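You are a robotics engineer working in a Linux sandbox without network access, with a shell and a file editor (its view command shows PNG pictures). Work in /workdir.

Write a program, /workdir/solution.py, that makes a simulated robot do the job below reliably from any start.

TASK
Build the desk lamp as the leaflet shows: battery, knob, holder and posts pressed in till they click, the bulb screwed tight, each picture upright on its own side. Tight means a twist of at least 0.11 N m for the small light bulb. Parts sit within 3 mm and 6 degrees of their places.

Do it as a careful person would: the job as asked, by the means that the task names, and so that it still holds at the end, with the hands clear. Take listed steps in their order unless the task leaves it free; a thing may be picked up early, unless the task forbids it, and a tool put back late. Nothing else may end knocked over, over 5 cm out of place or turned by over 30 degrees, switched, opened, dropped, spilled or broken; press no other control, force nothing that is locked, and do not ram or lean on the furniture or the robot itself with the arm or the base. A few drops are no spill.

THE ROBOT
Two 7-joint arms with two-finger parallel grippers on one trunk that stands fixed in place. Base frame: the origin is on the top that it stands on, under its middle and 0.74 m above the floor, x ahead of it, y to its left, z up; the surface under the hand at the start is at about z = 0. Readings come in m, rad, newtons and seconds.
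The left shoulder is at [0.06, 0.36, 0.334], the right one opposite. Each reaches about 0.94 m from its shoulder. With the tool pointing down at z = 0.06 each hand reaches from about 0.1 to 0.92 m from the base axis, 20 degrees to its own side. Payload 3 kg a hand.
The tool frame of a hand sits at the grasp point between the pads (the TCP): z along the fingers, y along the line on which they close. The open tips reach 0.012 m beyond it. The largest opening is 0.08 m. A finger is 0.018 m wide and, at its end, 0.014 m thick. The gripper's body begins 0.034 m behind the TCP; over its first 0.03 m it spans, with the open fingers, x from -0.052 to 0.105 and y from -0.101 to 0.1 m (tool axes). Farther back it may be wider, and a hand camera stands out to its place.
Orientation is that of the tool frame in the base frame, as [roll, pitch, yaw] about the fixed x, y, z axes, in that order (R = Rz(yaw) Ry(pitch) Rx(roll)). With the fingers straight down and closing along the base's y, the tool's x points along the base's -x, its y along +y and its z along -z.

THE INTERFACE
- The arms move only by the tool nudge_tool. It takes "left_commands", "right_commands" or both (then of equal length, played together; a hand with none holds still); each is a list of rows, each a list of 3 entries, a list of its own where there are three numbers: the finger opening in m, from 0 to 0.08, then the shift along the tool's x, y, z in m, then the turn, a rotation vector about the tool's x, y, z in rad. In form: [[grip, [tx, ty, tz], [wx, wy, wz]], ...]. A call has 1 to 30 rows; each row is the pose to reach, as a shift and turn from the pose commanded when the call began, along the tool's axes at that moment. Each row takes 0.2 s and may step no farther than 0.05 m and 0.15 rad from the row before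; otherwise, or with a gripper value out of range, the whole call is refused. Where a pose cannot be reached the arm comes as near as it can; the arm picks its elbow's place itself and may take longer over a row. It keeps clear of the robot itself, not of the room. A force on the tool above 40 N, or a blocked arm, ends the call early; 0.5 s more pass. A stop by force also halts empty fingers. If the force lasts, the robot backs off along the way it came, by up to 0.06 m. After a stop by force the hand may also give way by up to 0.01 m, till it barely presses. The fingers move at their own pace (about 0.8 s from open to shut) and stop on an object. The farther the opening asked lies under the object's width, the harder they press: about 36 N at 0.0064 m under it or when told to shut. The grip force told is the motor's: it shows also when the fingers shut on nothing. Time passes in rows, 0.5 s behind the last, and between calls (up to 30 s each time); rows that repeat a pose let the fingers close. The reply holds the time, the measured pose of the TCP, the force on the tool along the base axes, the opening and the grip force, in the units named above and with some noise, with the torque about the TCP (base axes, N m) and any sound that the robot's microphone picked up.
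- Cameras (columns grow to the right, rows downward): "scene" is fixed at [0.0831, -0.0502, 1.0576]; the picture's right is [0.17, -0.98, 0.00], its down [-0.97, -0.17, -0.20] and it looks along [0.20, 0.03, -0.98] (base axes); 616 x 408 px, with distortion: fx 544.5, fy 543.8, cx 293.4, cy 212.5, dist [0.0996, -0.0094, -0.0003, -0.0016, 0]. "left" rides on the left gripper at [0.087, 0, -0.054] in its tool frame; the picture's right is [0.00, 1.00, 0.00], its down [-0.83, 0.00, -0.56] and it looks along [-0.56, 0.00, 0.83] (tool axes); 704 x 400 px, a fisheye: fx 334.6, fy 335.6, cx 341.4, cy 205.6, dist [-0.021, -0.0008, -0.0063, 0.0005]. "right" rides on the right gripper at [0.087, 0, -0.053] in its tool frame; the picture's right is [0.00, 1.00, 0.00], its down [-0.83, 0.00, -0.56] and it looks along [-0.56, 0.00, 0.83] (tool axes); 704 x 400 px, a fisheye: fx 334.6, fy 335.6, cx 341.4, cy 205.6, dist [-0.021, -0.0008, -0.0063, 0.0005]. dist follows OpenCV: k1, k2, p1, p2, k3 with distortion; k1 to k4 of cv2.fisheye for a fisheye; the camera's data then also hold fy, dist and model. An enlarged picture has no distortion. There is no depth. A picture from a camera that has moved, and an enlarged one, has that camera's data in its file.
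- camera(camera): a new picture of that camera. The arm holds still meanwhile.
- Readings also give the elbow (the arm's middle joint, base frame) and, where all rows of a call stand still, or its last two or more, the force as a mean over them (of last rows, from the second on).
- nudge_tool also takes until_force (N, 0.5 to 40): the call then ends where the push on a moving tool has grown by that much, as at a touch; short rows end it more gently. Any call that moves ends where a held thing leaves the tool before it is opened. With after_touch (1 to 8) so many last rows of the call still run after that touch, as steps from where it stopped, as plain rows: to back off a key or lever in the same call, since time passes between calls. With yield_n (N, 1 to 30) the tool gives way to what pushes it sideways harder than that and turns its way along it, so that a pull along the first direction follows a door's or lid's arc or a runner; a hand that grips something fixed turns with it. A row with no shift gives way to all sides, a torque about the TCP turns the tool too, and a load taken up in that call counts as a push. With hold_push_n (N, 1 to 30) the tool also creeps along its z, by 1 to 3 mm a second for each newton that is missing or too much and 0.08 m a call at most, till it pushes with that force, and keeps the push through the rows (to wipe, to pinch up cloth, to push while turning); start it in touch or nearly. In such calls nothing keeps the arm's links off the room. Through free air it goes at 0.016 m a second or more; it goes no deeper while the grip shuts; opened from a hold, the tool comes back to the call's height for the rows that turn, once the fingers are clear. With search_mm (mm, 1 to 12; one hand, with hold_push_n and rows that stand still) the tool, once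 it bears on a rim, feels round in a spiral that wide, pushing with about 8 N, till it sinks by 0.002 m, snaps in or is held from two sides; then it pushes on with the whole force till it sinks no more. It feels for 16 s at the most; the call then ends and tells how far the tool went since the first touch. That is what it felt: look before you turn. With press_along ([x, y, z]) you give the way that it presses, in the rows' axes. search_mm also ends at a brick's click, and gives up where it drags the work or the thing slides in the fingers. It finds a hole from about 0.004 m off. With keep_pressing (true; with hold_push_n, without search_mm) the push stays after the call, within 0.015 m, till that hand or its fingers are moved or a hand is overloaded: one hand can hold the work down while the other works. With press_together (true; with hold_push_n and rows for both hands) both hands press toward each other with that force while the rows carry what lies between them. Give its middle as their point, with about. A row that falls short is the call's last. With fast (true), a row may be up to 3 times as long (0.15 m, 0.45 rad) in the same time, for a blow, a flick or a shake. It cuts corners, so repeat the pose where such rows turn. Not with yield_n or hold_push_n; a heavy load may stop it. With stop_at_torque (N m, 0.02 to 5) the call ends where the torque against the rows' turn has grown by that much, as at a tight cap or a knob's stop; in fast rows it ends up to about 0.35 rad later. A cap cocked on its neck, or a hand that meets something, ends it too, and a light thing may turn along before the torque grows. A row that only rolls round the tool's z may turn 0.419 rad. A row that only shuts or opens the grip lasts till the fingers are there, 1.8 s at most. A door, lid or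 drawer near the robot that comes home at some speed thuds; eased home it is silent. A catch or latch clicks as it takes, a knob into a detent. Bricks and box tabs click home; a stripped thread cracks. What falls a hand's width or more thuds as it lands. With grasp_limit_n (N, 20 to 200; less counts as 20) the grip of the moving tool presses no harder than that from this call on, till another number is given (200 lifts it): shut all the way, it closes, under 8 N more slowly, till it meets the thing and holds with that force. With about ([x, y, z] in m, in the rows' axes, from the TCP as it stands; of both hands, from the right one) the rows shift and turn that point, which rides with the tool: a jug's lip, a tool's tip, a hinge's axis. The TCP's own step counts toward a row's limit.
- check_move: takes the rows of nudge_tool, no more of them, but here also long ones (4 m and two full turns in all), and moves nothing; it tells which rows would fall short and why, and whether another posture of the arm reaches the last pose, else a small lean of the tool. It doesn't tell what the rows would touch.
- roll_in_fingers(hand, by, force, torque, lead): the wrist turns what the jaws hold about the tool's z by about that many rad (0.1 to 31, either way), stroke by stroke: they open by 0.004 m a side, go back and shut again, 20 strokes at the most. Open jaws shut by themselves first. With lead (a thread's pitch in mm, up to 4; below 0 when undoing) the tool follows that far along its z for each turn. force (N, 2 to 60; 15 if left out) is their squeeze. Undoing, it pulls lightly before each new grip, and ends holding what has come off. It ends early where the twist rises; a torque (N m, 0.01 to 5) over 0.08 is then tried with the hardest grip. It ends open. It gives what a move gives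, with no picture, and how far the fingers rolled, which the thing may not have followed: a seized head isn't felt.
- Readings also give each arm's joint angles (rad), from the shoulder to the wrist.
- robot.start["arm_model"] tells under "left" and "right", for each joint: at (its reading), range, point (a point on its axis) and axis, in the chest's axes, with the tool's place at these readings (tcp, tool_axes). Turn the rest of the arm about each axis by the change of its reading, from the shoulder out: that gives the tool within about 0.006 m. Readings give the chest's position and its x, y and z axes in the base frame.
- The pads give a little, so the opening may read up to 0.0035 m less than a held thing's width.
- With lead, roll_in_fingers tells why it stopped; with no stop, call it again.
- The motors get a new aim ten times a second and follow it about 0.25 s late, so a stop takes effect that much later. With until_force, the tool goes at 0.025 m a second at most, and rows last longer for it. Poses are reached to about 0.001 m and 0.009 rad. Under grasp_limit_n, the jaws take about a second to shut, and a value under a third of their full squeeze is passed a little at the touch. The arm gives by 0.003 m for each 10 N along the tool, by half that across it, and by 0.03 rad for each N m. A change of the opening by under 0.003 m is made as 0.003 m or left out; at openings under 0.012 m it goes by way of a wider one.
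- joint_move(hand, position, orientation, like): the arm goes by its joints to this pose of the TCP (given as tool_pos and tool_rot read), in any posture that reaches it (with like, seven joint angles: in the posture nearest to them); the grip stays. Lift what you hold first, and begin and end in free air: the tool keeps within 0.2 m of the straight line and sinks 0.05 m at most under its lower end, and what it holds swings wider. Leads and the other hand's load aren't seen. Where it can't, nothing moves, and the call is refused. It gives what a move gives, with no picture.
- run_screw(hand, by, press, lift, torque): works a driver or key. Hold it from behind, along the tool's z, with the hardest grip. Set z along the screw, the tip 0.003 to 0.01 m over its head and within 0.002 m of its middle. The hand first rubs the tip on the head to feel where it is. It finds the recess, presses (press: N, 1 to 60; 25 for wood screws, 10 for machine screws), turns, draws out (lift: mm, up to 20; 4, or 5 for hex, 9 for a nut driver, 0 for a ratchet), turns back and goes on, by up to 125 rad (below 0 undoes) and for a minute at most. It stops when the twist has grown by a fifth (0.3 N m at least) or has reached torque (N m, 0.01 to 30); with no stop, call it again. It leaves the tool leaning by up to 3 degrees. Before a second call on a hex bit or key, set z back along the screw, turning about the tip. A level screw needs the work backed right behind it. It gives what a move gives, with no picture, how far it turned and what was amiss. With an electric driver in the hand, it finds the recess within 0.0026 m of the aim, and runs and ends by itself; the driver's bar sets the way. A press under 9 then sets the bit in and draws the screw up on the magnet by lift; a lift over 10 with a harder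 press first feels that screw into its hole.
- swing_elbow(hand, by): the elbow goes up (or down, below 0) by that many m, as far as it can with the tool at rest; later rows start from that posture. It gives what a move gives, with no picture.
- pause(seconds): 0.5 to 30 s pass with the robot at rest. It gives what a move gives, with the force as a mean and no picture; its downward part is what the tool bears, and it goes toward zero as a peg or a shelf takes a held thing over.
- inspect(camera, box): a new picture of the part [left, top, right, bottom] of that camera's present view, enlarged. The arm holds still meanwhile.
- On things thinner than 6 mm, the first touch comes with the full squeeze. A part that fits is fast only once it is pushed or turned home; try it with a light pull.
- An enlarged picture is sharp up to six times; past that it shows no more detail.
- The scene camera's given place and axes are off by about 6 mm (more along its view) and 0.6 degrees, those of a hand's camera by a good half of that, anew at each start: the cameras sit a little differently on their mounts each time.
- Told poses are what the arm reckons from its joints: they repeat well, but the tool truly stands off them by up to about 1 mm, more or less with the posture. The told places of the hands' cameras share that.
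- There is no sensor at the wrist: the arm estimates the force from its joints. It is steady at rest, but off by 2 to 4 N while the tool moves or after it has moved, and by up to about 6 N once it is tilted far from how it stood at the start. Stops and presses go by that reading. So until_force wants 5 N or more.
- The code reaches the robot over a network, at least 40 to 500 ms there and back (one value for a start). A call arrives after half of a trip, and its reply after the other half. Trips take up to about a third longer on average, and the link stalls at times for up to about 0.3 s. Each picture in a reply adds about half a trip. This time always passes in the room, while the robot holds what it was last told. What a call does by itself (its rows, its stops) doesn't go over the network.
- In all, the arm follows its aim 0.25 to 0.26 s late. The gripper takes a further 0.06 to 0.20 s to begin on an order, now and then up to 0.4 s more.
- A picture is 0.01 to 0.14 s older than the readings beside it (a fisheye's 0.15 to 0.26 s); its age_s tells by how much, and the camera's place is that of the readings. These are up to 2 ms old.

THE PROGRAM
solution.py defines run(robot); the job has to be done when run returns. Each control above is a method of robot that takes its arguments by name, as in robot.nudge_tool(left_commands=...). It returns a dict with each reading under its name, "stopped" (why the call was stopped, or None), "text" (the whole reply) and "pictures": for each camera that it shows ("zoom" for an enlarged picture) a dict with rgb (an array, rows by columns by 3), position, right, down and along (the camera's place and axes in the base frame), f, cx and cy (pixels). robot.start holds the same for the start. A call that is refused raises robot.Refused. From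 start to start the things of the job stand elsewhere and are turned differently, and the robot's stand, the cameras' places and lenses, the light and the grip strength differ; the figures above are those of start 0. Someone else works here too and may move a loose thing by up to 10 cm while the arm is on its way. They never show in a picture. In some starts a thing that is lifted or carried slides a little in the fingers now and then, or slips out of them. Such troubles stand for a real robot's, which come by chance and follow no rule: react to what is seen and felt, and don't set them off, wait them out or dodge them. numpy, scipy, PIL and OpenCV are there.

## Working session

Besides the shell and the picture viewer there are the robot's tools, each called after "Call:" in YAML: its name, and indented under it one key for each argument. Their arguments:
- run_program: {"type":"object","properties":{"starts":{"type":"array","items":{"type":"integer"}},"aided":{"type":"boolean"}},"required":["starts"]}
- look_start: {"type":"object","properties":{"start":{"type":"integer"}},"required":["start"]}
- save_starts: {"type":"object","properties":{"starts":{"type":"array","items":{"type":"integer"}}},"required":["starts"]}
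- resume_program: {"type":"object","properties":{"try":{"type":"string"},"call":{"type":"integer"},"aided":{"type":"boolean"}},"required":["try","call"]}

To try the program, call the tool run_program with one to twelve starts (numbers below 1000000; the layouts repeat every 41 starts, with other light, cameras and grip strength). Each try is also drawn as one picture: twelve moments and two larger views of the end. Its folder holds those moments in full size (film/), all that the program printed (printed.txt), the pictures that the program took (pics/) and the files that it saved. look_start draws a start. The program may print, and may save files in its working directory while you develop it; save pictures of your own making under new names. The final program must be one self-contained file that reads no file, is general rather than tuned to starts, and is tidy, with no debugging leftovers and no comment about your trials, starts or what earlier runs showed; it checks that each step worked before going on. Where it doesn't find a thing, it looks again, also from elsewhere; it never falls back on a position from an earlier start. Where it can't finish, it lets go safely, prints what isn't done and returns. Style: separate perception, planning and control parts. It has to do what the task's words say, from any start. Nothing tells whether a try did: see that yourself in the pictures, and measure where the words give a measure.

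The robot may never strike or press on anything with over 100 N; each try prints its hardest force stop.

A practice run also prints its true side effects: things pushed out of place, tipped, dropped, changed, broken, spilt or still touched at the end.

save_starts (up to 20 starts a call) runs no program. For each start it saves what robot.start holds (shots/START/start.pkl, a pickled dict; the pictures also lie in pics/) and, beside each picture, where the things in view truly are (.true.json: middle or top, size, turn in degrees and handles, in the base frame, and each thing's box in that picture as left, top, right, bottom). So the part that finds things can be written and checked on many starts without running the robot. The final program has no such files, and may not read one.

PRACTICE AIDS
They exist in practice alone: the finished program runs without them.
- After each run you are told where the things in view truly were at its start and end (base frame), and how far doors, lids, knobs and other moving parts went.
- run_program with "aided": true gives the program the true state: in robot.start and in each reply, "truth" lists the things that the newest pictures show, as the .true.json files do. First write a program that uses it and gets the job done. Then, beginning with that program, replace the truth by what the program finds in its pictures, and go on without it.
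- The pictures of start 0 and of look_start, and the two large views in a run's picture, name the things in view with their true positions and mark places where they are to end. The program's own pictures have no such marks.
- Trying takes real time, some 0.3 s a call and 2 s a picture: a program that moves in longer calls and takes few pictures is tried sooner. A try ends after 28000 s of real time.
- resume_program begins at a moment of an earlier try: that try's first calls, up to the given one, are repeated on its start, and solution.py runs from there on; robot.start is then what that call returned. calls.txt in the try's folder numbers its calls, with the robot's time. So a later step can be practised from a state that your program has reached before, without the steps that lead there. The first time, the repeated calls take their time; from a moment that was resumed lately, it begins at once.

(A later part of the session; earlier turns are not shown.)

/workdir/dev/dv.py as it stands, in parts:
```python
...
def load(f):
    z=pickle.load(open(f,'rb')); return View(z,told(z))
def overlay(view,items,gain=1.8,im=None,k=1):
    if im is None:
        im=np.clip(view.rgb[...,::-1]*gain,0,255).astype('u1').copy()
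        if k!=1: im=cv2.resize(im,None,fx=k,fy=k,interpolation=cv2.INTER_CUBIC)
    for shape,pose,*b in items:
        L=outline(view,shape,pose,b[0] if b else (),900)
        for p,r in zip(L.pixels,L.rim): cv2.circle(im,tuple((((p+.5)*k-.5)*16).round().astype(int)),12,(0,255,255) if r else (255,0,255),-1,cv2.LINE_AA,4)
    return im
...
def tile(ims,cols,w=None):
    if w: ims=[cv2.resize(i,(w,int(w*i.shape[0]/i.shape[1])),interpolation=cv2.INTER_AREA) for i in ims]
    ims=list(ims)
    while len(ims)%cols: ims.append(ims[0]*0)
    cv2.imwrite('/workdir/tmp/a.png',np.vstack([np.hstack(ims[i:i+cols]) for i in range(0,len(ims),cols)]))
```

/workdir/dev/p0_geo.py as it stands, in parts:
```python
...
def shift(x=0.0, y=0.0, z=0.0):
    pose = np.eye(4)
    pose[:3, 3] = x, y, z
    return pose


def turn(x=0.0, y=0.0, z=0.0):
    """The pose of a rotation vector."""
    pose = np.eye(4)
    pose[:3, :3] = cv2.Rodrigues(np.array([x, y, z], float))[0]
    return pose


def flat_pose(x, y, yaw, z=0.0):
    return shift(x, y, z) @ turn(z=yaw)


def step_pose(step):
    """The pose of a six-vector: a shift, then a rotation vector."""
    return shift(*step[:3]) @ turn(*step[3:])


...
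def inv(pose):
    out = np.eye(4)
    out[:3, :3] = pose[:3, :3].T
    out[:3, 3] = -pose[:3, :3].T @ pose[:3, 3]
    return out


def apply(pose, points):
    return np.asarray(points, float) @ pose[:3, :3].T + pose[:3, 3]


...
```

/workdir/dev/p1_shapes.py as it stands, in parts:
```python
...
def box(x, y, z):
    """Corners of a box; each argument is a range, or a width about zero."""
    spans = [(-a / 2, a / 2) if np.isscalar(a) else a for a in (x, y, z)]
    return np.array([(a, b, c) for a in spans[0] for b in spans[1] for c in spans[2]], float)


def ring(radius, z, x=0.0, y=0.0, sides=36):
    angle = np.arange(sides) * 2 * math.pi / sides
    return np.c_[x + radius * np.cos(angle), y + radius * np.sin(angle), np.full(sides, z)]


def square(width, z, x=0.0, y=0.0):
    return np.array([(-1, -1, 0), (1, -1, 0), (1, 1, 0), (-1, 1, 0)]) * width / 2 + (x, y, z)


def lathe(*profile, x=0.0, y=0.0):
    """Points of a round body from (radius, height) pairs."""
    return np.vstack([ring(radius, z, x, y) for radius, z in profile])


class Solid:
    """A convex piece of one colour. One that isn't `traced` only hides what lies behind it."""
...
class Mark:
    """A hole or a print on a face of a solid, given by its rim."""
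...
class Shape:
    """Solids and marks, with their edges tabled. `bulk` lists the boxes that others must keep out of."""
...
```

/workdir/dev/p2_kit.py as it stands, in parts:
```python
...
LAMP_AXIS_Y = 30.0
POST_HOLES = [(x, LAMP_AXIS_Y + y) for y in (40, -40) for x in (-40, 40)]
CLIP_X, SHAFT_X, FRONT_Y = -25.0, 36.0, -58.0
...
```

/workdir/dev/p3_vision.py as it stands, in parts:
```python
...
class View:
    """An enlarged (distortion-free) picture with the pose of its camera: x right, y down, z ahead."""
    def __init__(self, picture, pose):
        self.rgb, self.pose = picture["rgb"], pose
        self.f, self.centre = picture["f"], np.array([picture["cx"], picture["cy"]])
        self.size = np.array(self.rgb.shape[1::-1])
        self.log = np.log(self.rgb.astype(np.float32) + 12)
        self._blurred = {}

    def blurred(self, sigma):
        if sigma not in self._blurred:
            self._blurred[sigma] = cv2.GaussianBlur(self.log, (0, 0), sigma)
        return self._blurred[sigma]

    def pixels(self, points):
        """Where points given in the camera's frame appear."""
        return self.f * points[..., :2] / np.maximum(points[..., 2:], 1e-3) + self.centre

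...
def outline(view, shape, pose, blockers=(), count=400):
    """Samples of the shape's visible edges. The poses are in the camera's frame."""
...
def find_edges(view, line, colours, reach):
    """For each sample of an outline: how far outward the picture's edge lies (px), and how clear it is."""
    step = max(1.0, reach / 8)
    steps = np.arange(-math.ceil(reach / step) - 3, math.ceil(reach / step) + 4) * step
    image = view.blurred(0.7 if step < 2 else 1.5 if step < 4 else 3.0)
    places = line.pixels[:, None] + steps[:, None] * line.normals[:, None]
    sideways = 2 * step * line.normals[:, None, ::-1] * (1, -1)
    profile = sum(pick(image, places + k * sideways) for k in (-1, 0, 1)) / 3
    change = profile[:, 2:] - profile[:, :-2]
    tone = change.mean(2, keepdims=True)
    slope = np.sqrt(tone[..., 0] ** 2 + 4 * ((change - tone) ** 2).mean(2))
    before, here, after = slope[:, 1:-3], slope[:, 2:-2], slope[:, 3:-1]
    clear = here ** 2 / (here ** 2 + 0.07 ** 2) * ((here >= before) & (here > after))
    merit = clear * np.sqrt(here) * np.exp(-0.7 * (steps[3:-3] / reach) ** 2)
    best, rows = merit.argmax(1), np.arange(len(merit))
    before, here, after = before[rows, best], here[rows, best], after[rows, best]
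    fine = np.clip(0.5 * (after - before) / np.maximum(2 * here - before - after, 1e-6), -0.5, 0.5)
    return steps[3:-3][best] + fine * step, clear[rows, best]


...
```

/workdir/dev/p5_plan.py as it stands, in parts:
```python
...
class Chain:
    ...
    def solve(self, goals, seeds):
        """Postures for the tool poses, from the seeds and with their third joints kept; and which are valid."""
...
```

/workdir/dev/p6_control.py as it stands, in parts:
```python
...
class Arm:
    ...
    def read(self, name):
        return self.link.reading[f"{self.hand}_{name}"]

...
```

View /workdir/tmp/a.png

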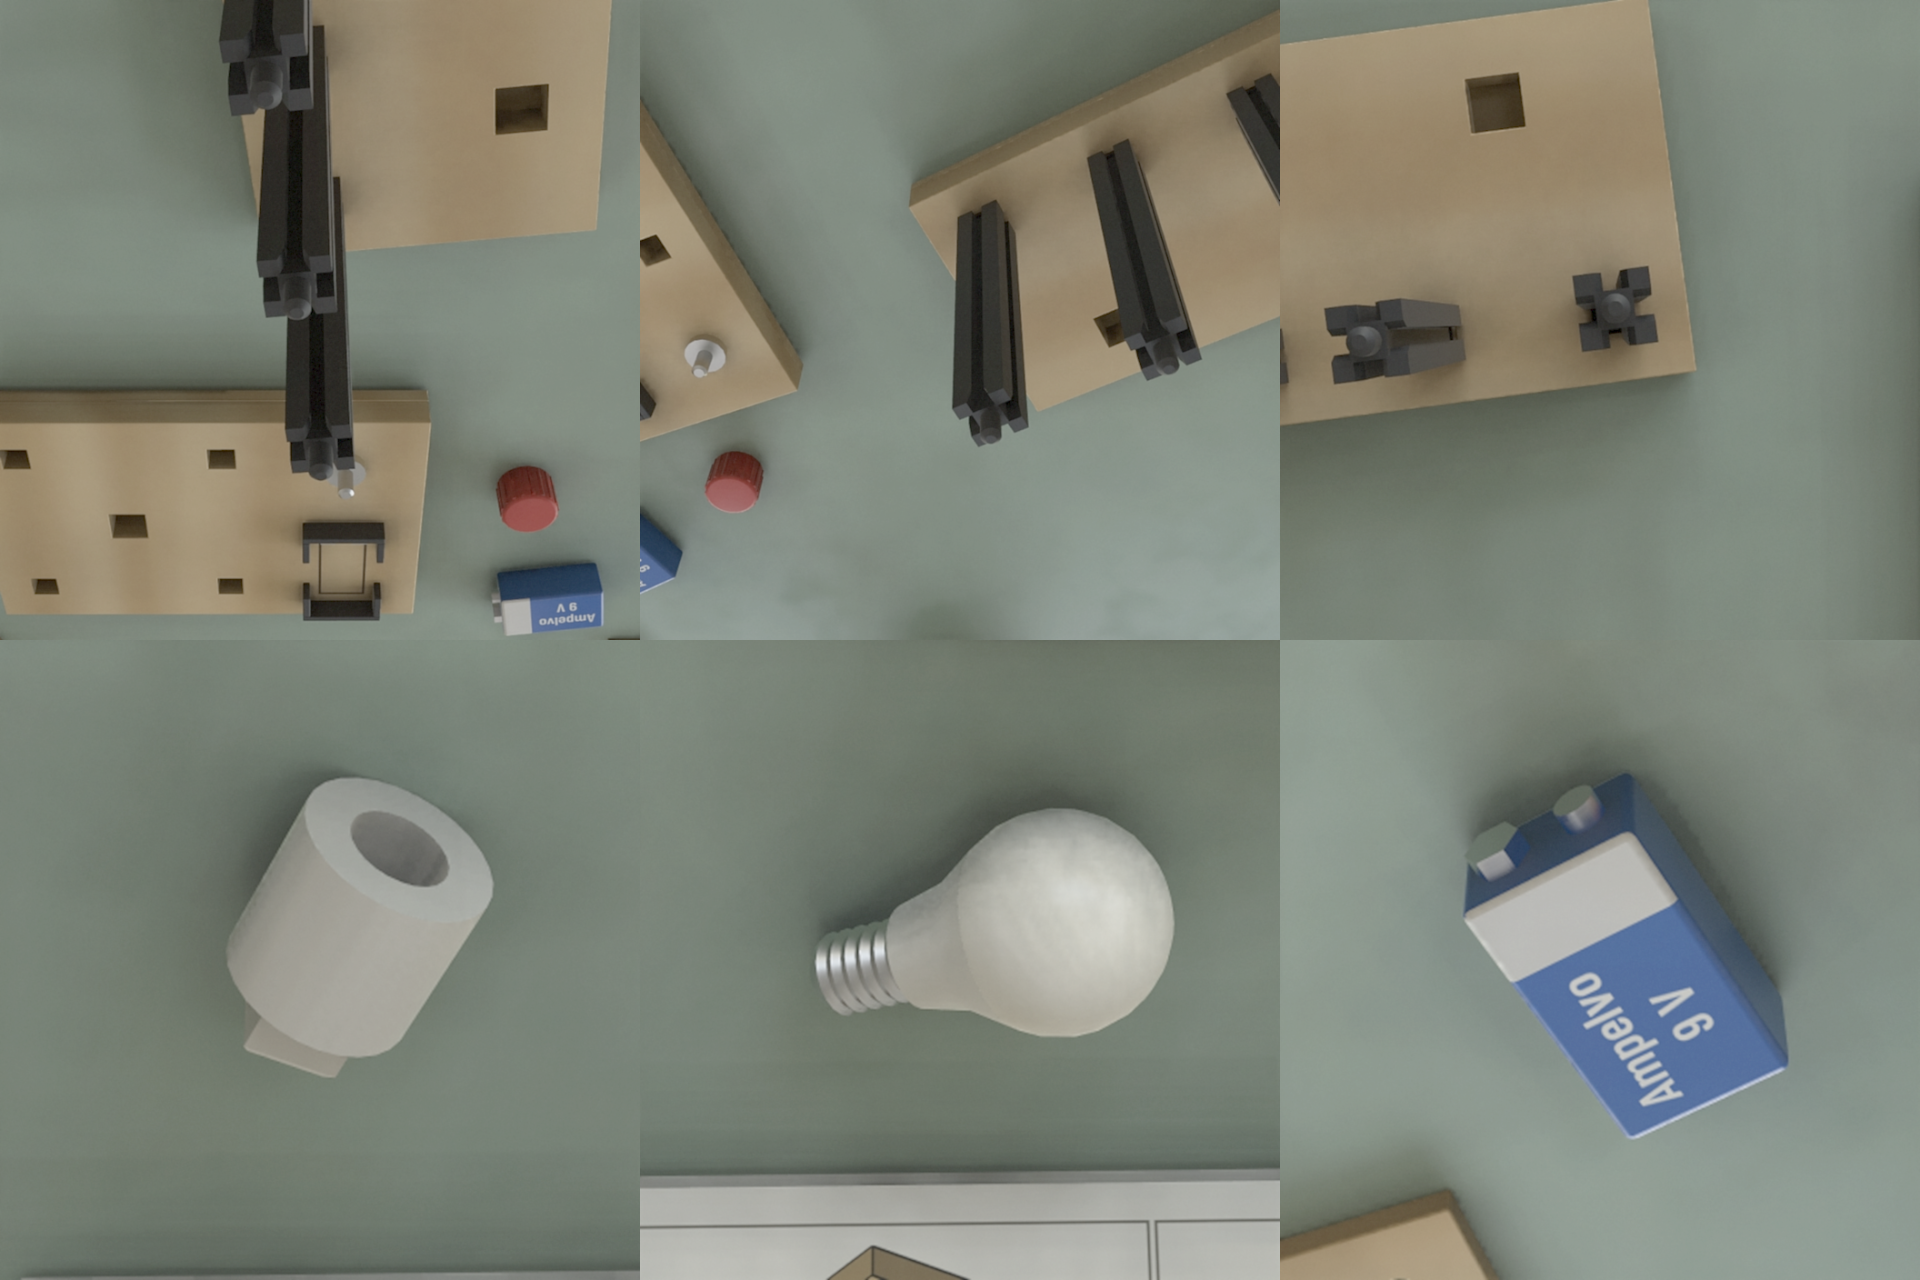

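```bash
cd /workdir; cat >> dev/dv.py <<'E'

def G(im,gam=.55): return (255*(im[...,::-1]/255.)**gam).astype('u1')
def dimfit(views,make,p0,T0,psd=None,reaches=(4e-3,2e-3,1e-3,.6e-3,.4e-3,.4e-3),per=(.4e-3,.4e-3,.4e-3,2e-3,2e-3,2e-3),tsd=(.01,.01,.01,.05,.05,.1),verbose=True):
    """fit dimensions p (mm), a shared pose, and small per-view pose errors"""
    from scipy.optimize import least_squares
    p0=np.array(p0,float); n=len(p0); psd=np.ones(n)*1.0 if psd is None else np.array(psd,float)
    x=np.zeros(n+6+6*len(views)); sd=np.r_[psd,tsd,np.tile(per,len(views))]
    def pose(x,k): return inv(views[k].pose)@T0@step_pose(x[n:n+6])@step_pose(x[n+6+6*k:n+12+6*k])
    for reach in reaches:
        S=make(*(p0+x[:n])); allp=np.vstack([q.points for q in S.pieces])
        D=[(np.vstack([q.points for q in make(*(p0+x[:n]+.01*np.eye(n)[i])).pieces])-allp)/.01 for i in range(n)]
        off0=np.cumsum([0]+[len(q.points) for q in S.pieces]); own=np.array([i for i,q in enumerate(S.pieces) for _ in q.edges])
        def idx(e,w): 
            q=S.pieces[own[e]]; return off0[own[e]]+np.argmin(np.linalg.norm(q.points-S.edges[e,w],axis=1))
        F=[]
        for k,v in enumerate(views):
            P=pose(x,k); L=outline(v,S,P,(),1000)
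            sc=v.f/apply(P,L.points)[:,2].mean(); w=float(np.clip(reach*sc,2,60))
            off,cl=find_edges(v,L,S.colour[L.edge],w)
            ia=np.array([idx(e,0) for e in L.edge]); ib=np.array([idx(e,1) for e in L.edge])
            t=np.linalg.norm(L.points-allp[ia],axis=1)/np.linalg.norm(allp[ib]-allp[ia],axis=1)
            J=np.array([d[ia]*(1-t[:,None])+d[ib]*t[:,None] for d in D]).reshape(n,len(t),3)
            F.append((L,L.pixels+off[:,None]*L.normals,cl,w,J))
        x0=x.copy()
        def res(x):
            r=[]
            for k,(L,tg,cl,w,J) in enumerate(F):
                pts=L.points+np.tensordot(x[:n]-x0[:n],J,1)
                r.append(((tg-views[k].pixels(apply(pose(x,k),pts)))*L.normals).sum(1)*np.sqrt(cl)/w)
            return np.concatenate(r)
        for it in range(4):
            r=res(x); Jm=np.stack([(res(x+np.eye(len(x))[i]*sd[i]*1e-3)-r)/(sd[i]*1e-3) for i in range(len(x))],1)
            W=1/(1+(r/.35)**2)**2
            H=Jm.T@(Jm*W[:,None])*4+np.diag(sd**-2); x=x-np.linalg.solve(H,4*Jm.T@(r*W)+x/sd**2)
    e=np.sqrt(np.diag(np.linalg.inv(H)))
    if verbose: print('p',p0+x[:n],'+-',e[:n]); print('pose',x[n:n+6]*1e3,'+-',e[n:n+6]*1e3); print(x[n+6:].reshape(-1,6)*1e3)
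    return make(*(p0+x[:n])),[pose(x,k) for k in range(len(views))],T0@step_pose(x[n:n+6])
def views12(cal={'left':[2.44,-.47,2.08,4.92,2.65,-3.32],'right':[-1.91,2.62,-.48,-2.51,-1.31,6.94]}):
    out,T=pickle.load(open('/workdir/runs/007_start12/views.pkl','rb'))
    return [View(o,o['tool']@o['mount']@step_pose(np.array(cal[o['hand']])*1e-3)) for o in out],T
def tpose(t,z=0): return flat_pose(*t['centre'][:2],math.radians(t['yaw']),z)
def show(views,S,Ps,cols=3,w=640): tile([overlay(v,[(S,P)],im=G(v.rgb).copy()) for v,P in zip(views,Ps)],cols,w)
E
cat > tmp/t.py <<'E'
exec(open('/workdir/dev/dv.py').read())
V,T=views12()
def base(h,ch,cw,cl,sh,ph,hh,col): 
    ends = [box((CLIP_X + s * cl, CLIP_X + s * (cl+3)), (FRONT_Y - cw-3, FRONT_Y + cw+3), (h, ch)) for s in (-1, 1)]
    sides = [box((CLIP_X + s * 12, CLIP_X + s * cl), (FRONT_Y + t * cw, FRONT_Y + t * (cw+3)), (h, ch)) for s in (-1, 1) for t in (-1, 1)]
    return Shape(Solid(box(120,180,(0,h))),*[Mark(square(ph, h, x, y)) for x, y in POST_HOLES], Mark(square(hh, h, 0, LAMP_AXIS_Y)),*[Solid(w) for w in ends+sides],
      Solid(lathe((8, h), (8, col), x=SHAFT_X, y=FRONT_Y)),Solid(lathe((3, col), (3, sh-1), (2, sh), x=SHAFT_X, y=FRONT_Y)))
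vs=V[2:7]+V[22:27]
S,Ps,B=dimfit(vs,base,[18,27,13.9,24.9,34,11,15,22],tpose(T['lamp base'],.002),reaches=(2e-3,1e-3,.6e-3,.5e-3))
def bat(l,w,h): return Shape(Solid(box((-24,l),w,(0,h))))
vs=V[12:16]; S,Ps,B=dimfit(vs,bat,[21,26,17],tpose(T['lamp battery']))
def knob(r,h): return Shape(Solid(lathe((r,0),(r,h-.6),(r-.6,h))))
vs2=V[16:20]; S2,Ps2,B=dimfit(vs2,knob,[11.3,17],tpose(T['dimmer knob']))
def roof(w,t,r,h,hr,vr,vd): return Shape(Solid(box(w,w,(0,t))),Solid(lathe((r,t),(r,h-1),(r-1,h))),*[Mark(ring(hr,t,x,y)) for x in(-40,40) for y in(-40,40)],*[Mark(ring(vr,t,x,y)) for x,y in((vd,0),(-vd,0),(0,vd),(0,-vd))])
vs3=V[35:37]; S3,Ps3,B=dimfit(vs3,roof,[108,4,8,24,3.7,5,24],tpose(T['lamp roof']))
tile([overlay(v,[(s,P)],im=G(v.rgb).copy()) for s,v,P in [(S,vs[0],Ps[0]),(S,vs[2],Ps[2]),(S,vs[3],Ps[3]),(S2,vs2[0],Ps2[0]),(S3,vs3[0],Ps3[0]),(S3,vs3[1],Ps3[1])]],3,640)
E
time python3 tmp/t.py
```

```text
p [17.6  26.24 13.58 24.67 32.6  10.61 14.64 21.76] +- [0.06 0.07 0.02 0.01 0.16 0.03 0.04 0.09]
pose [-0.07 -0.13  0.87  0.79  2.41  6.4 ] +- [0.13 0.13 0.15 0.7  0.74 0.64]
[[-0.23 -0.44 -0.07  0.22 -0.33 -3.09]
 [-0.25 -0.72 -0.33  1.01 -0.55 -1.86]
 [ 0.   -0.33  0.06 -0.27 -0.99 -1.39]
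 [-0.42 -0.51 -0.05 -0.15  0.89 -2.26]
 [-0.35 -0.24  0.01  0.53  1.31 -1.35]
 [ 0.16  0.51 -0.03 -0.08 -0.07  1.88]
 [ 0.06  0.5   0.13 -0.87  0.03  3.  ]
 [ 0.19  0.43 -0.02  0.2  -0.79  1.36]
 [ 0.5   0.36  0.43  0.28  0.76  1.39]
 [ 0.35  0.44 -0.11 -0.87 -0.27  2.32]]
p [20.77 26.26 15.35] +- [0.06 0.04 0.04]
pose [ -0.13   0.43   0.88   0.07 -12.77   7.88] +- [0.22 0.21 0.39 1.55 1.65 1.17]
[[ 0.87 -0.36 -0.1   0.22  1.48 -2.09]
 [-0.55  0.1  -0.51  1.3   2.55  3.52]
 [-0.28  0.59 -0.04 -1.74 -4.25 -2.07]
 [-0.03 -0.33  0.65  0.22  0.2   0.65]]
p [11.89 15.52] +- [0.02 0.07]
pose [  0.07  -0.54   0.42 -16.6  -15.91 -15.96] +- [ 0.22  0.22  0.4   4.98  4.48 15.85]
[[-1.13 -0.14 -0.24 -0.16 -0.38 -0.  ]
 [ 0.51  0.3   0.05  0.11  0.46  0.05]
 [ 0.53  0.01  0.31 -0.04 -0.14 -0.05]
 [ 0.09 -0.17 -0.11  0.06  0.03 -0.01]]
p [107.93   0.01   8.78  22.6    3.75   4.94  24.03] +- [0.04 0.03 0.02 0.14 0.02 0.01 0.02]
pose [ 0.6  -0.35  5.84 -1.13  0.62  3.09] +- [0.29 0.28 0.31 1.54 1.51 1.43]
[[ 0.28  0.14 -0.13  1.04 -1.68  1.15]
 [-0.28 -0.14  0.14 -1.04  1.68 -1.15]]
real	0m4.512s
user	0m7.084s
sys	0m0.455s
```

View /workdir/tmp/a.png

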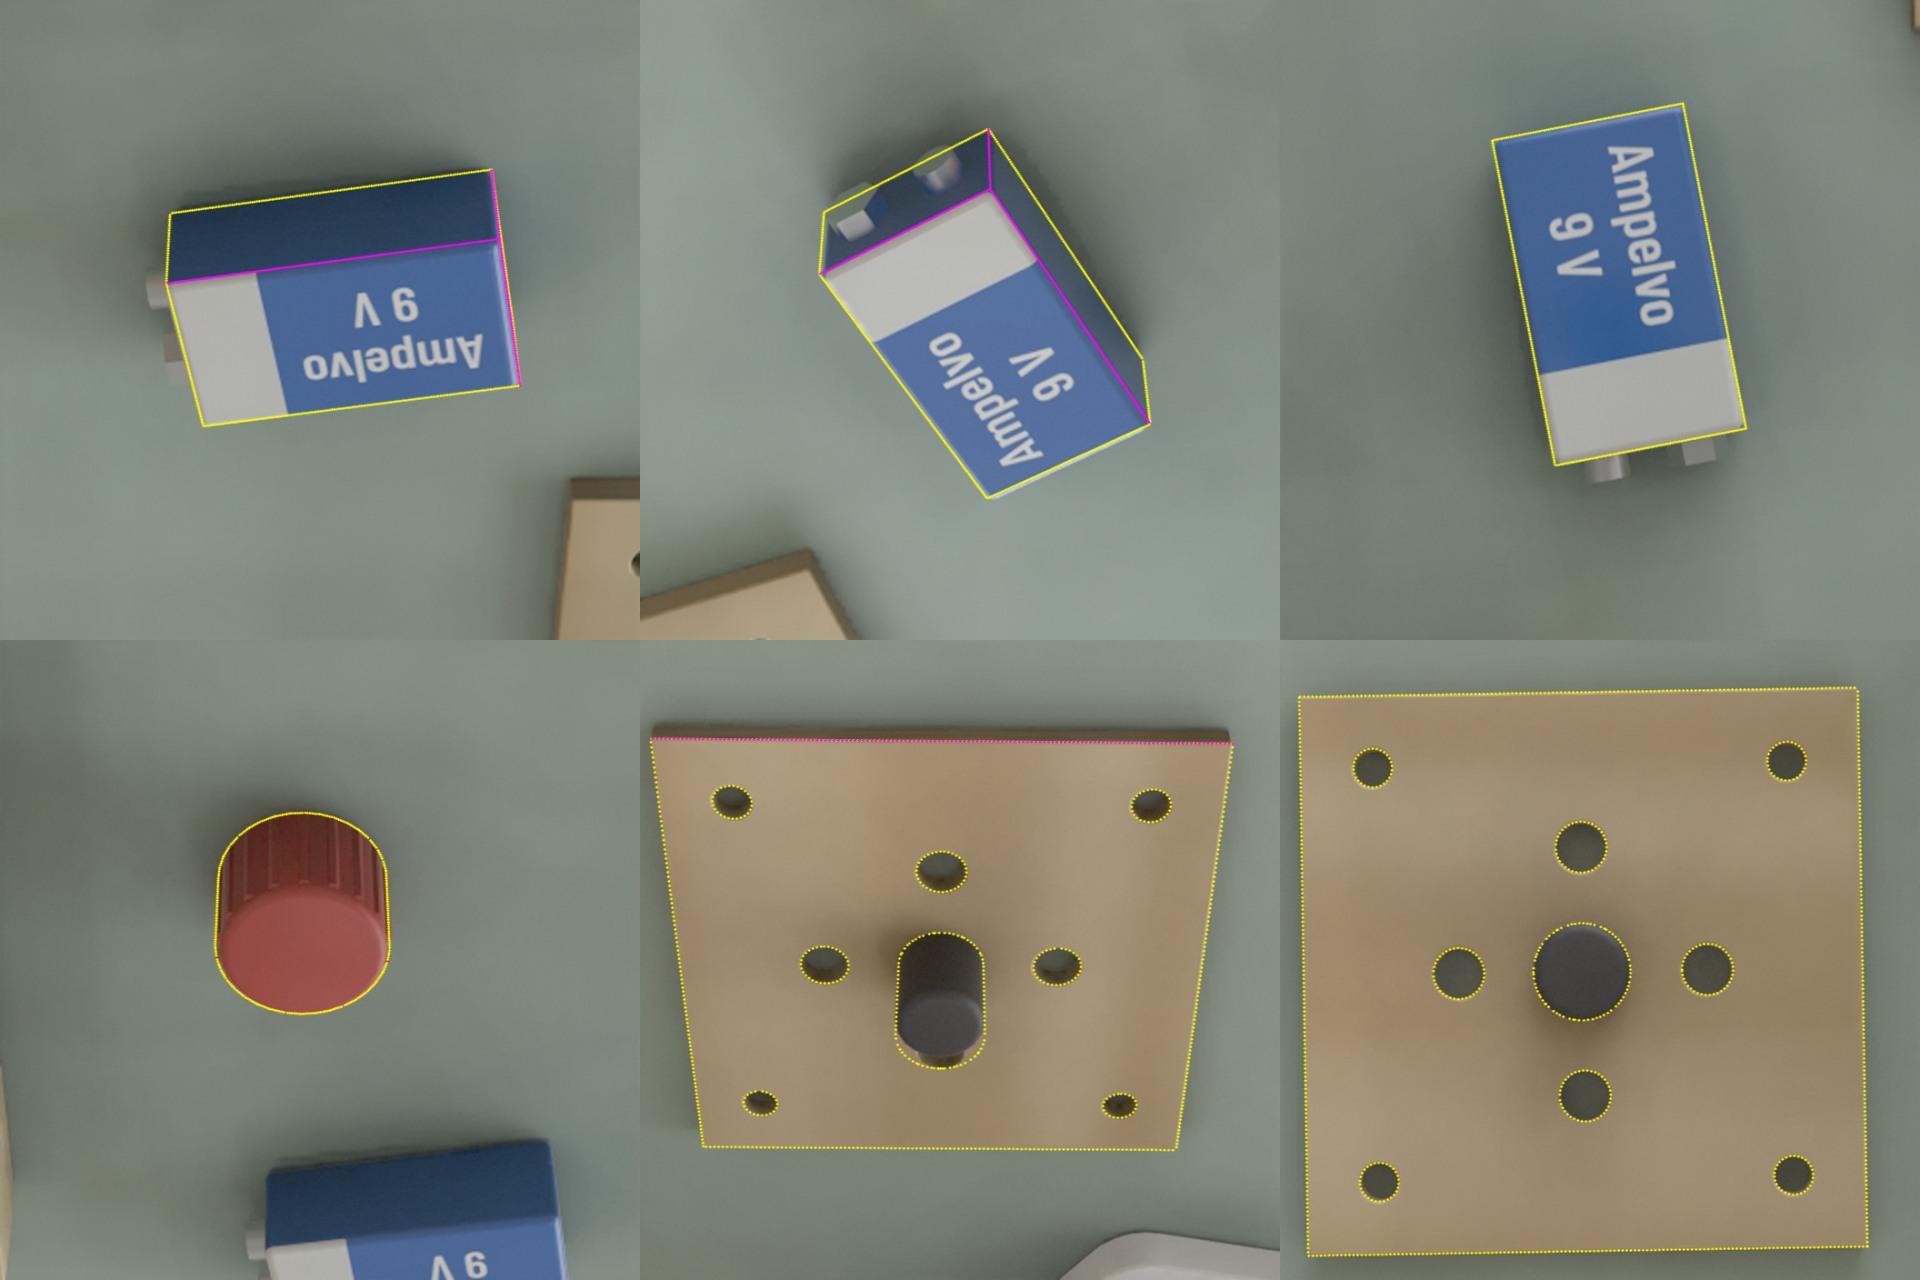

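```bash
cd /workdir; python3 - <<'E'
s=open('dev/p3_vision.py').read()
s=s.replace('''        self.log = np.log(self.rgb.astype(np.float32) + 12)
''','')
s=s.replace("cv2.GaussianBlur(self.log, (0, 0), sigma)","cv2.GaussianBlur(self.rgb.astype(np.float32), (0, 0), sigma)")
s=s.replace("change = profile[:, 2:] - profile[:, :-2]","change = (profile[:, 2:] - profile[:, :-2]) / (profile.mean((1, 2), keepdims=True) + 12)")
open('dev/p3_vision.py','w').write(s)
E
cat > tmp/t.py <<'E'
exec(open('/workdir/dev/dv.py').read())
V,T=views12()
def base(h,ch,cw,cl,sh,ph,hh,col,t): 
    ends = [box((CLIP_X + s * cl, CLIP_X + s * (cl+t)), (FRONT_Y - cw-t, FRONT_Y + cw+t), (20, ch)) for s in (-1, 1)]
    sides = [box((CLIP_X + s * 12, CLIP_X + s * cl), (FRONT_Y + u * cw, FRONT_Y + u * (cw+t)), (20, ch)) for s in (-1, 1) for u in (-1, 1)]
    return Shape(Solid(box(120,180,(h,20))),*[Mark(square(ph, 20, x, y)) for x, y in POST_HOLES], Mark(square(hh, 20, 0, LAMP_AXIS_Y)),*[Solid(w) for w in ends+sides],
      Solid(lathe((8, 20), (8, col), x=SHAFT_X, y=FRONT_Y)),Solid(lathe((3, col), (3, sh-1), (2, sh), x=SHAFT_X, y=FRONT_Y)))
vs=V[2:7]+V[22:27]
S,Ps,B=dimfit(vs,base,[2,29,13.9,24.9,35,11,15,24,3],tpose(T['lamp base'],.0),reaches=(2e-3,1e-3,.6e-3,.5e-3))
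def roof(w,t,r,h,hr,vr,vd): return Shape(Solid(box(w,w,(t,6))),Solid(lathe((r,6),(r,h-1),(r-1,h))),*[Mark(ring(hr,6,x,y)) for x in(-40,40) for y in(-40,40)],*[Mark(ring(vr,6,x,y)) for x,y in((vd,0),(-vd,0),(0,vd),(0,-vd))])
vs3=V[35:37]; S3,Ps3,B=dimfit(vs3,roof,[108,0,9,24,3.7,5,24],tpose(T['lamp roof']),reaches=(2e-3,1e-3,.6e-3,.5e-3))
ims=[G(pickle.load(open(f'runs/003_start0/{n}.pkl','rb'))['rgb']) for n in 'base_obl clip_obl clip_top post_foot post_obl post_top panel_obl panel_top holder_obl holder_top bulb_obl bulb_top'.split()]
tile(ims,4,490)
E
time python3 tmp/t.py
```

```text
p [ 2.48 29.04 13.92 24.98 35.05 10.74 14.76 24.22  2.56] +- [0.06 0.03 0.02 0.02 0.15 0.02 0.04 0.06 0.02]
pose [-0.07 -0.13  0.32  0.97  1.94  6.38] +- [0.13 0.13 0.13 0.69 0.73 0.64]
[[-0.32 -0.36 -0.12  0.68  0.06 -3.01]
 [-0.22 -0.66 -0.32  1.05  0.81 -1.6 ]
 [-0.02 -0.36  0.09  0.22 -1.45 -1.21]
 [-0.43 -0.52 -0.03 -0.18  0.56 -2.38]
 [-0.35 -0.31 -0.    0.25  0.99 -1.43]
 [ 0.21  0.54 -0.01  0.04  0.27  1.84]
 [ 0.15  0.44  0.08 -1.55  0.11  2.95]
 [ 0.16  0.48 -0.    0.28 -0.81  1.28]
 [ 0.49  0.35  0.45  0.39  0.8   1.36]
 [ 0.33  0.41 -0.12 -1.16 -1.34  2.2 ]]
p [107.86   0.14   8.91  24.77   3.8    4.99  24.04] +- [0.05 0.06 0.02 0.12 0.02 0.02 0.03]
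pose [ 0.57 -0.37 -0.16 -1.62  0.82  3.2 ] +- [0.29 0.28 0.31 1.62 1.58 1.44]
[[ 0.27  0.14 -0.14  1.05 -2.26  1.31]
 [-0.27 -0.14  0.14 -1.05  2.26 -1.31]]
real	0m3.097s
user	0m4.616s
sys	0m0.208s
```

View /workdir/tmp/a.png

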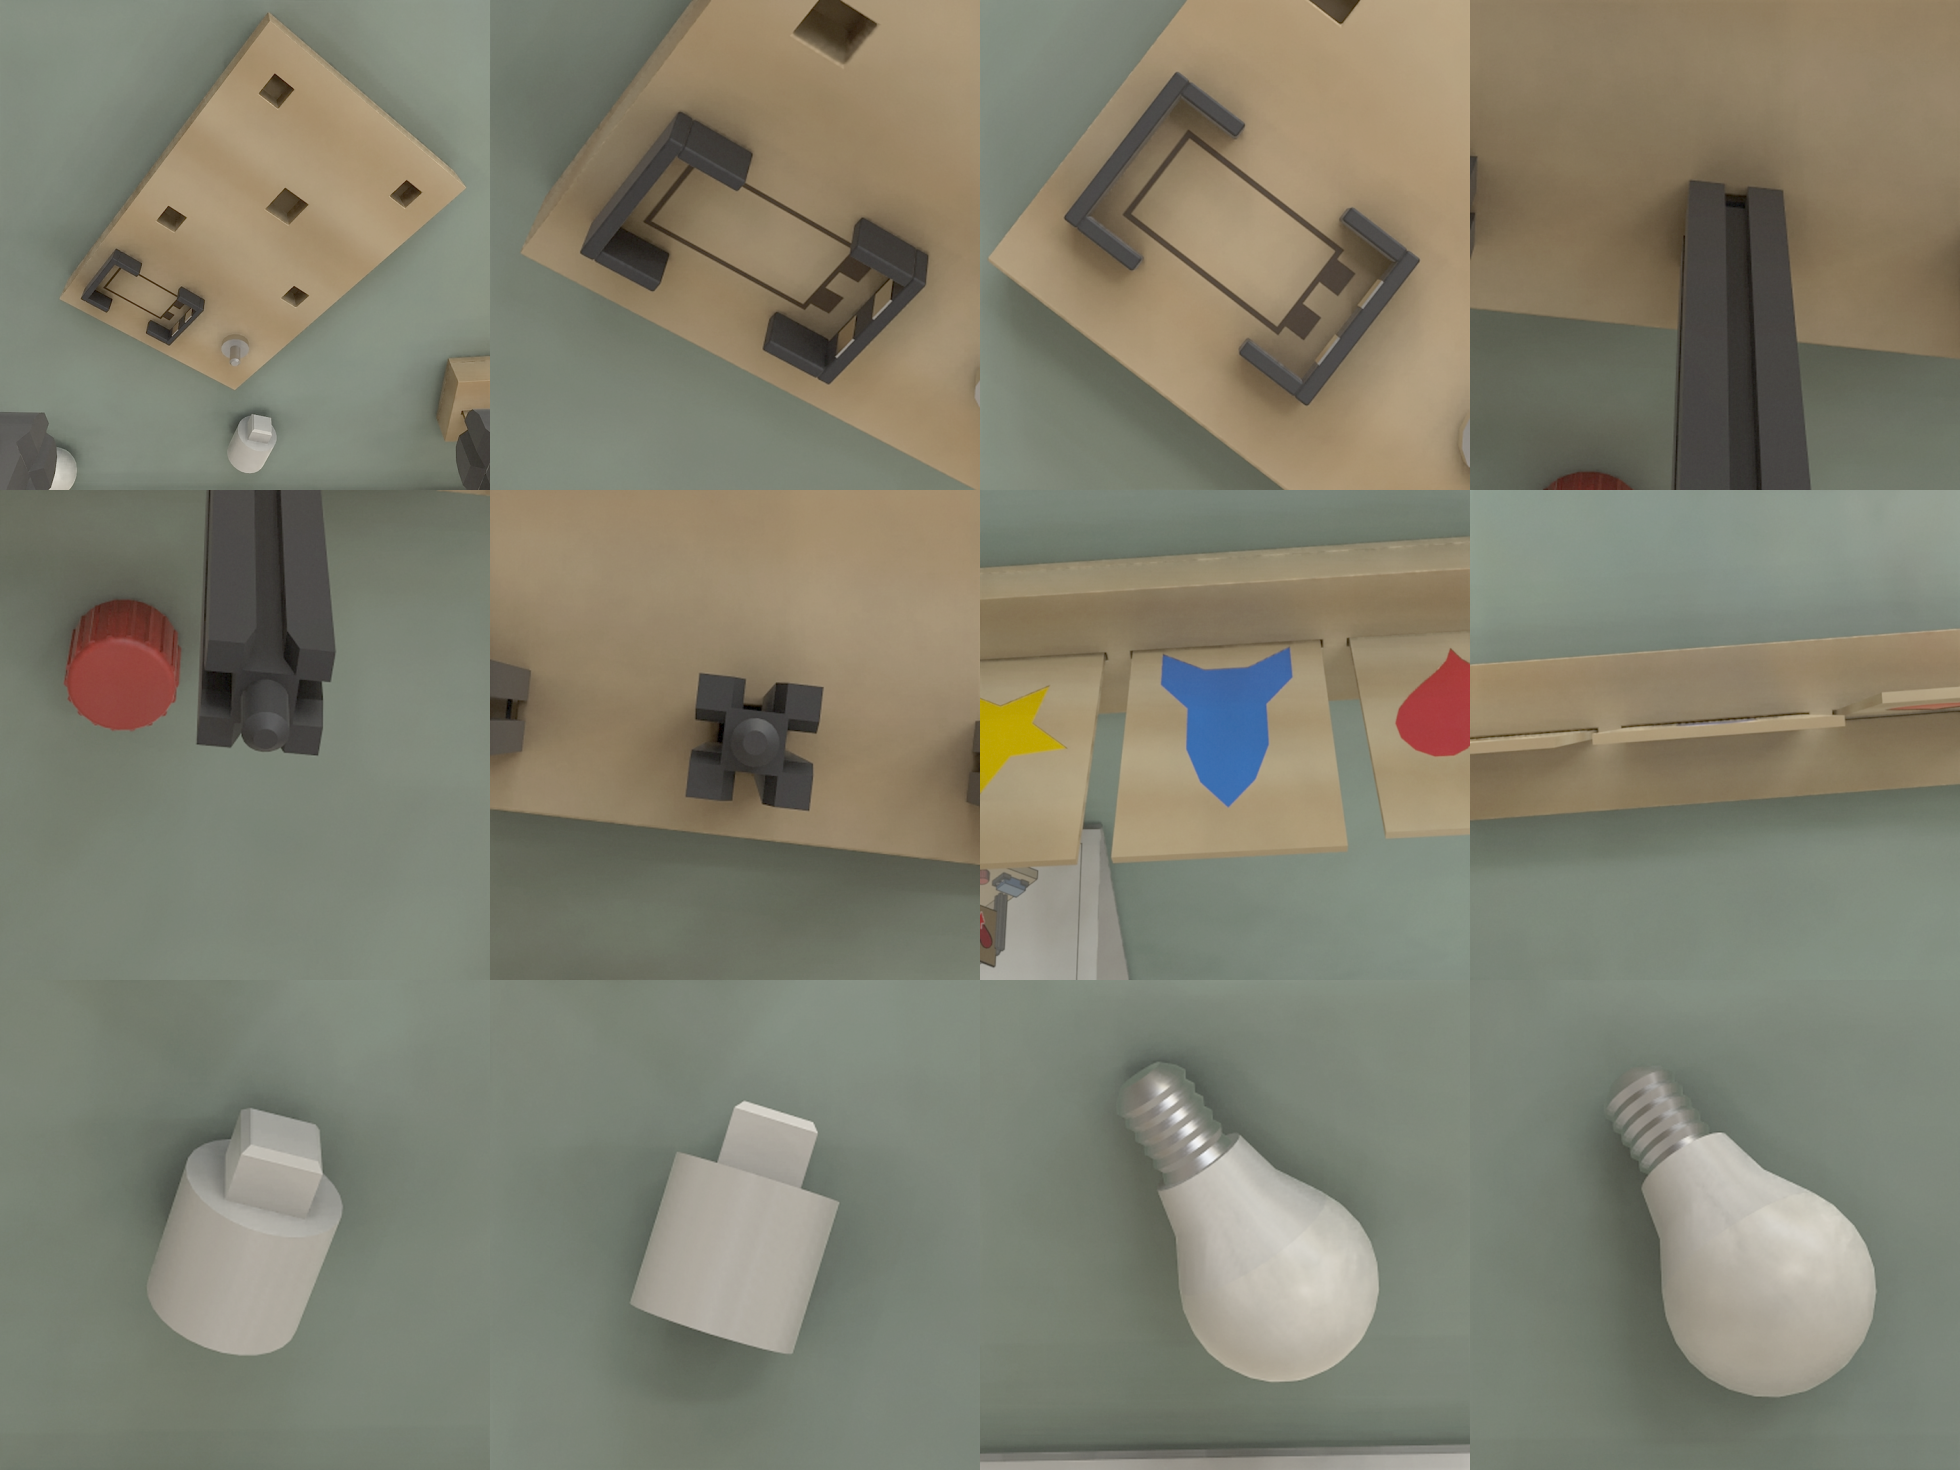

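```bash
cd /workdir; cat > tmp/t.py <<'E'
exec(open('/workdir/dev/dv.py').read())
V,T=views12()
L=lambda n: load(f'runs/003_start0/{n}.pkl')
T0={t['name']+str(i)*('post' in t['name']):t for i,t in enumerate(json.load(open(glob.glob('shots/0/pics/*scene.true.json')[0]))['things'])} if 0 else None
print(open(glob.glob('shots/0/pics/*scene.true.json')[0]).read()[:300])
def stand(l,w,h,sh,g,top,pr,ph,py,hy,hw,sl):
    P=[Solid(box(l,w,(0,h))),Mark(square(hw,h,52,hy)),Mark(square(hw,h,-52,hy))]
    for x in(-78,-26,26,78):
        for s in(-1,1):
            for u in(-1,1):
                P.append(Solid(np.vstack([box((s*g,s*8),(u*g,u*8),(h,top-sl)),box((s*(g+1),s*8),(u*(g+1),u*8),(top-sl,top))])+(x,py,0)))
        P.append(Solid(box(8,8,(h,top))+(x,py,0),traced=False))
        P.append(Solid(lathe((pr,top),(pr,ph-1.2),(pr-1.2,ph),x=x,y=py)))
    return Shape(*P)
c=np.mean([t['centre'] for n,t in T.items() if 'post' in n],0)
S0=flat_pose(c[0],c[1],math.radians(-83))@shift(y=-.035)
vs=V[7:10]
S,Ps,B=dimfit(vs,stand,[200,110,18,0,2,129,2.75,137,35,-30,15.8,3],S0,psd=[1,1,2,.01,.3,2,.3,2,2,2,.5,1],per=(.3e-3,)*3+(1e-3,)*3)
show(vs,S,Ps)
E
time python3 tmp/t.py
```

```text
{"time_s": 0.0, "things": [{"name": "lamp base", "centre": [0.305, 0.003, 0.018], "size": [0.12, 0.18, 0.035], "yaw": 52.0, "tilt": 0, "foot_top_z": [0.0, 0.035], "box": [228, 153, 338, 258]}, {"name": "green tree panel", "centre": [0.414, 0.423, 0.059], "size": [0.071, 0.003, 0.109], "yaw": -86.0, 
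p [200.06 110.03  17.74   0.     1.98 127.87   2.98 136.63  35.12 -29.97  15.98   3.77] +- [0.13 0.08 0.19 0.01 0.02 0.24 0.04 0.29 0.06 0.07 0.09 0.49]
pose [ 0.01  0.4  -0.17  2.48 -0.    3.72] +- [0.18 0.18 0.31 0.75 0.7  0.68]
[[ 0.27  0.18 -0.25  0.41 -0.49 -0.07]
 [ 0.15 -0.18  0.17 -0.19 -0.46 -0.07]
 [-0.42 -0.    0.08 -0.22  0.96  0.14]]
real	0m2.300s
user	0m3.445s
sys	0m0.076s
```

View /workdir/tmp/a.png

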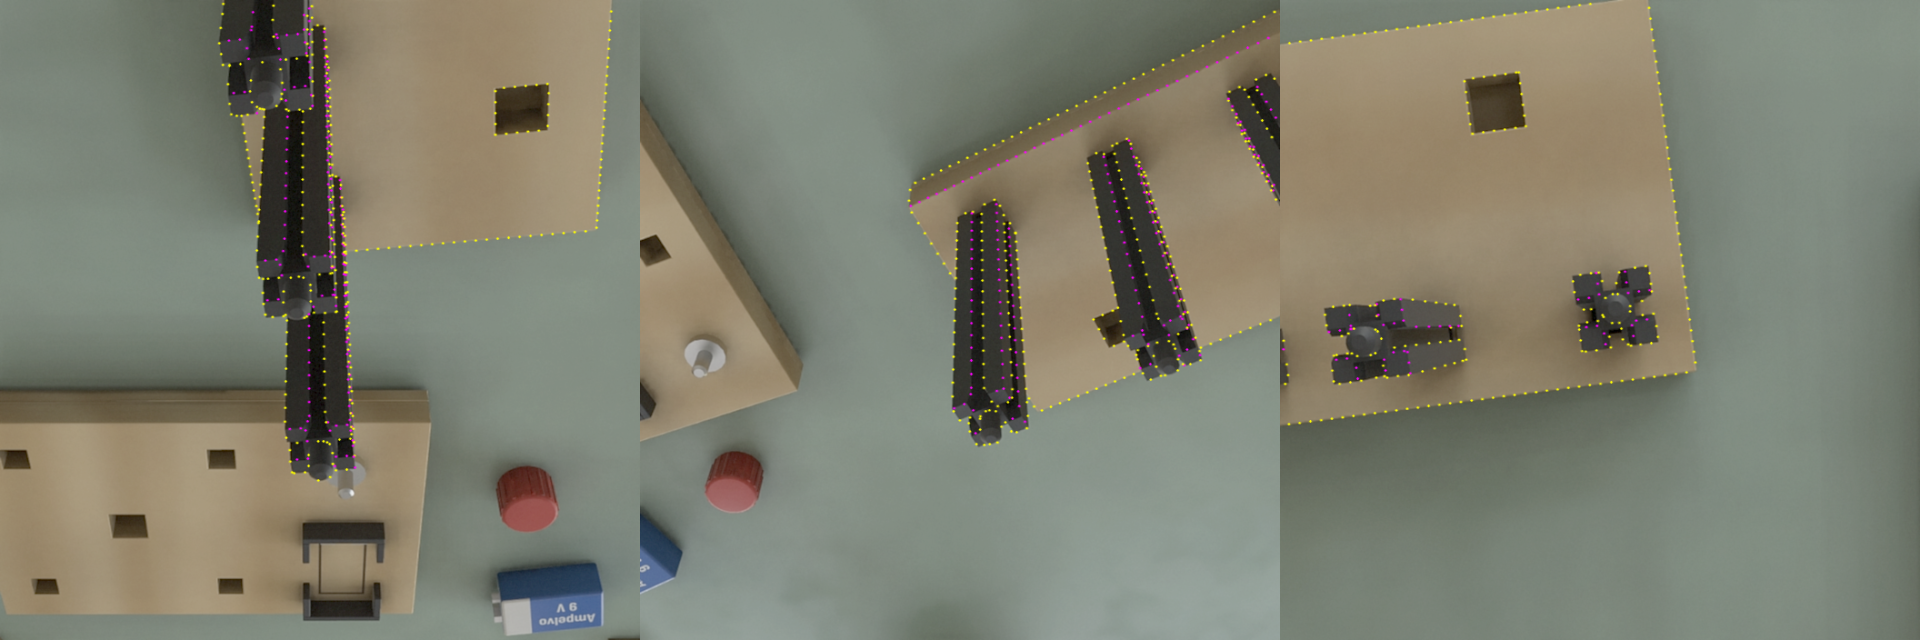

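```bash
cd /workdir; cat > tmp/t.py <<'E'
exec(open('/workdir/dev/dv.py').read())
V,T=views12()
L=lambda n: load(f'runs/003_start0/{n}.pkl')
T0={t['name']:t for t in json.load(open(glob.glob('shots/0/pics/*scene.true.json')[0]))['things']}
print(T0['bulb holder'],T0['small light bulb'])
ims=[]
def holder(r,l,pw,pl,ch,br): return Shape(Solid(lathe((r,0),(r,l))),Solid(np.vstack([square(pw,0),square(pw,-pl+ch),square(pw-2*ch,-pl)])),Mark(ring(br,l)))
def lying(t,tilt,z,c): return flat_pose(*t['centre'][:2],math.radians(t['yaw']),z)@turn(y=math.radians(tilt))@shift(z=-c)
for vs,t in (([L('holder_obl'),L('holder_top')],T0['bulb holder']),([V[10]],T['bulb holder'])):
  for a in range(1):
    P=flat_pose(*t['centre'][:2],math.radians(t['yaw']),.014)@turn(y=math.pi/2)@shift(z=-.0075)
    S,Ps,B=dimfit(vs,holder,[14,26,14,11,1,7.4],P,psd=[.01,1,1,1,.5,1],per=(2e-3,)*3+(5e-3,)*3,reaches=(8e-3,6e-3,4e-3,2e-3,1e-3,.6e-3,.4e-3,.4e-3))
    ims+=[overlay(v,[(S,P)],im=G(v.rgb).copy()) for v,P in zip(vs,Ps)]
def bulb(R,c,r0,z0,r1,z1,rc,ze):
    a=np.linspace(-math.acos(min(r1/R,1)),math.pi/2-.05,14)
    return Shape(Solid(lathe(*[(R*math.cos(b),c+R*math.sin(b)) for b in a])),Solid(lathe((r0,z0),(r1,z1))),Solid(lathe((rc-3,ze),(rc,ze+2.5),(rc,z0))))
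for vs,t in (([L('bulb_obl'),L('bulb_top')],T0['small light bulb']),([V[11]],T['small light bulb'])):
    P=flat_pose(*t['centre'][:2],math.radians(t['yaw']),.014)@turn(y=math.radians(75))@shift(z=-.0305)
    S,Ps,B=dimfit(vs,bulb,[17.5,43.5,8.5,17,11.5,30,6.7,0],P,psd=[.01,.01,1,2,1,2,1,1],per=(2e-3,)*3+(5e-3,)*3,reaches=(8e-3,6e-3,4e-3,2e-3,1e-3,.6e-3,.4e-3,.4e-3))
    ims+=[overlay(v,[(S,P)],im=G(v.rgb).copy()) for v,P in zip(vs,Ps)]
tile(ims,3,640)
E
time python3 tmp/t.py
```

```text
{'name': 'bulb holder', 'centre': [0.471, 0.008, 0.014], 'size': [0.028, 0.028, 0.037], 'yaw': 163.0, 'tilt': 90, 'foot_top_z': [0.0, 0.028], 'box': [288, 113, 306, 135]} {'name': 'small light bulb', 'centre': [0.495, -0.146, 0.014], 'size': [0.035, 0.035, 0.061], 'yaw': -75.0, 'tilt': 75, 'foot_top_z': [-0.018, 0.045], 'box': [361, 111, 381, 142]}
p [14.   25.39 15.78  8.7   0.79  7.32] +- [0.01 0.11 0.25 0.13 0.3  0.1 ]
pose [  -3.12   -0.92   -1.63   -6.97  226.72 -265.43] +- [ 1.45  1.4   1.41  4.82  5.27 19.69]
[[-0.11  0.    0.26  6.12  5.8  -0.63]
 [ 0.02 -0.07 -0.35 -6.41 -3.55 -0.04]]
p [14.   25.15 12.43 10.5   1.35  7.4 ] +- [0.01 0.18 0.12 0.23 0.26 1.  ]
pose [ -1.44  -0.1   -6.03   5.93  -6.37 184.16] +- [ 2.    1.97  1.98  6.28 13.45 10.89]
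[[-0.06  0.01 -0.24  0.05 -0.07  0.46]]
p [17.5  43.5   8.44 16.56 13.09 30.37  5.28  0.11] +- [0.01 0.01 0.12 0.14 0.09 0.11 0.06 0.23]
pose [  0.28   5.55   2.79 180.55  79.45 -25.34] +- [ 1.61  1.43  1.41  4.85  8.19 47.42]
[[ 0.2  -0.64  2.06  0.55  1.02 -0.04]
 [-0.2   0.88 -1.99  1.25 -0.21 -0.03]]
p [17.5  43.5   7.58 15.54 13.05 28.32  6.43  0.86] +- [0.01 0.01 0.13 0.26 0.12 0.26 0.1  0.23]
pose [-26.9   -9.66  -3.39  50.25 -82.91 -17.1 ] +- [ 2.16  1.99  1.99  8.76 17.27 52.2 ]
[[-1.08 -0.41 -0.03  0.51 -0.83 -0.04]]
real	0m5.958s
user	0m8.153s
sys	0m0.176s
```

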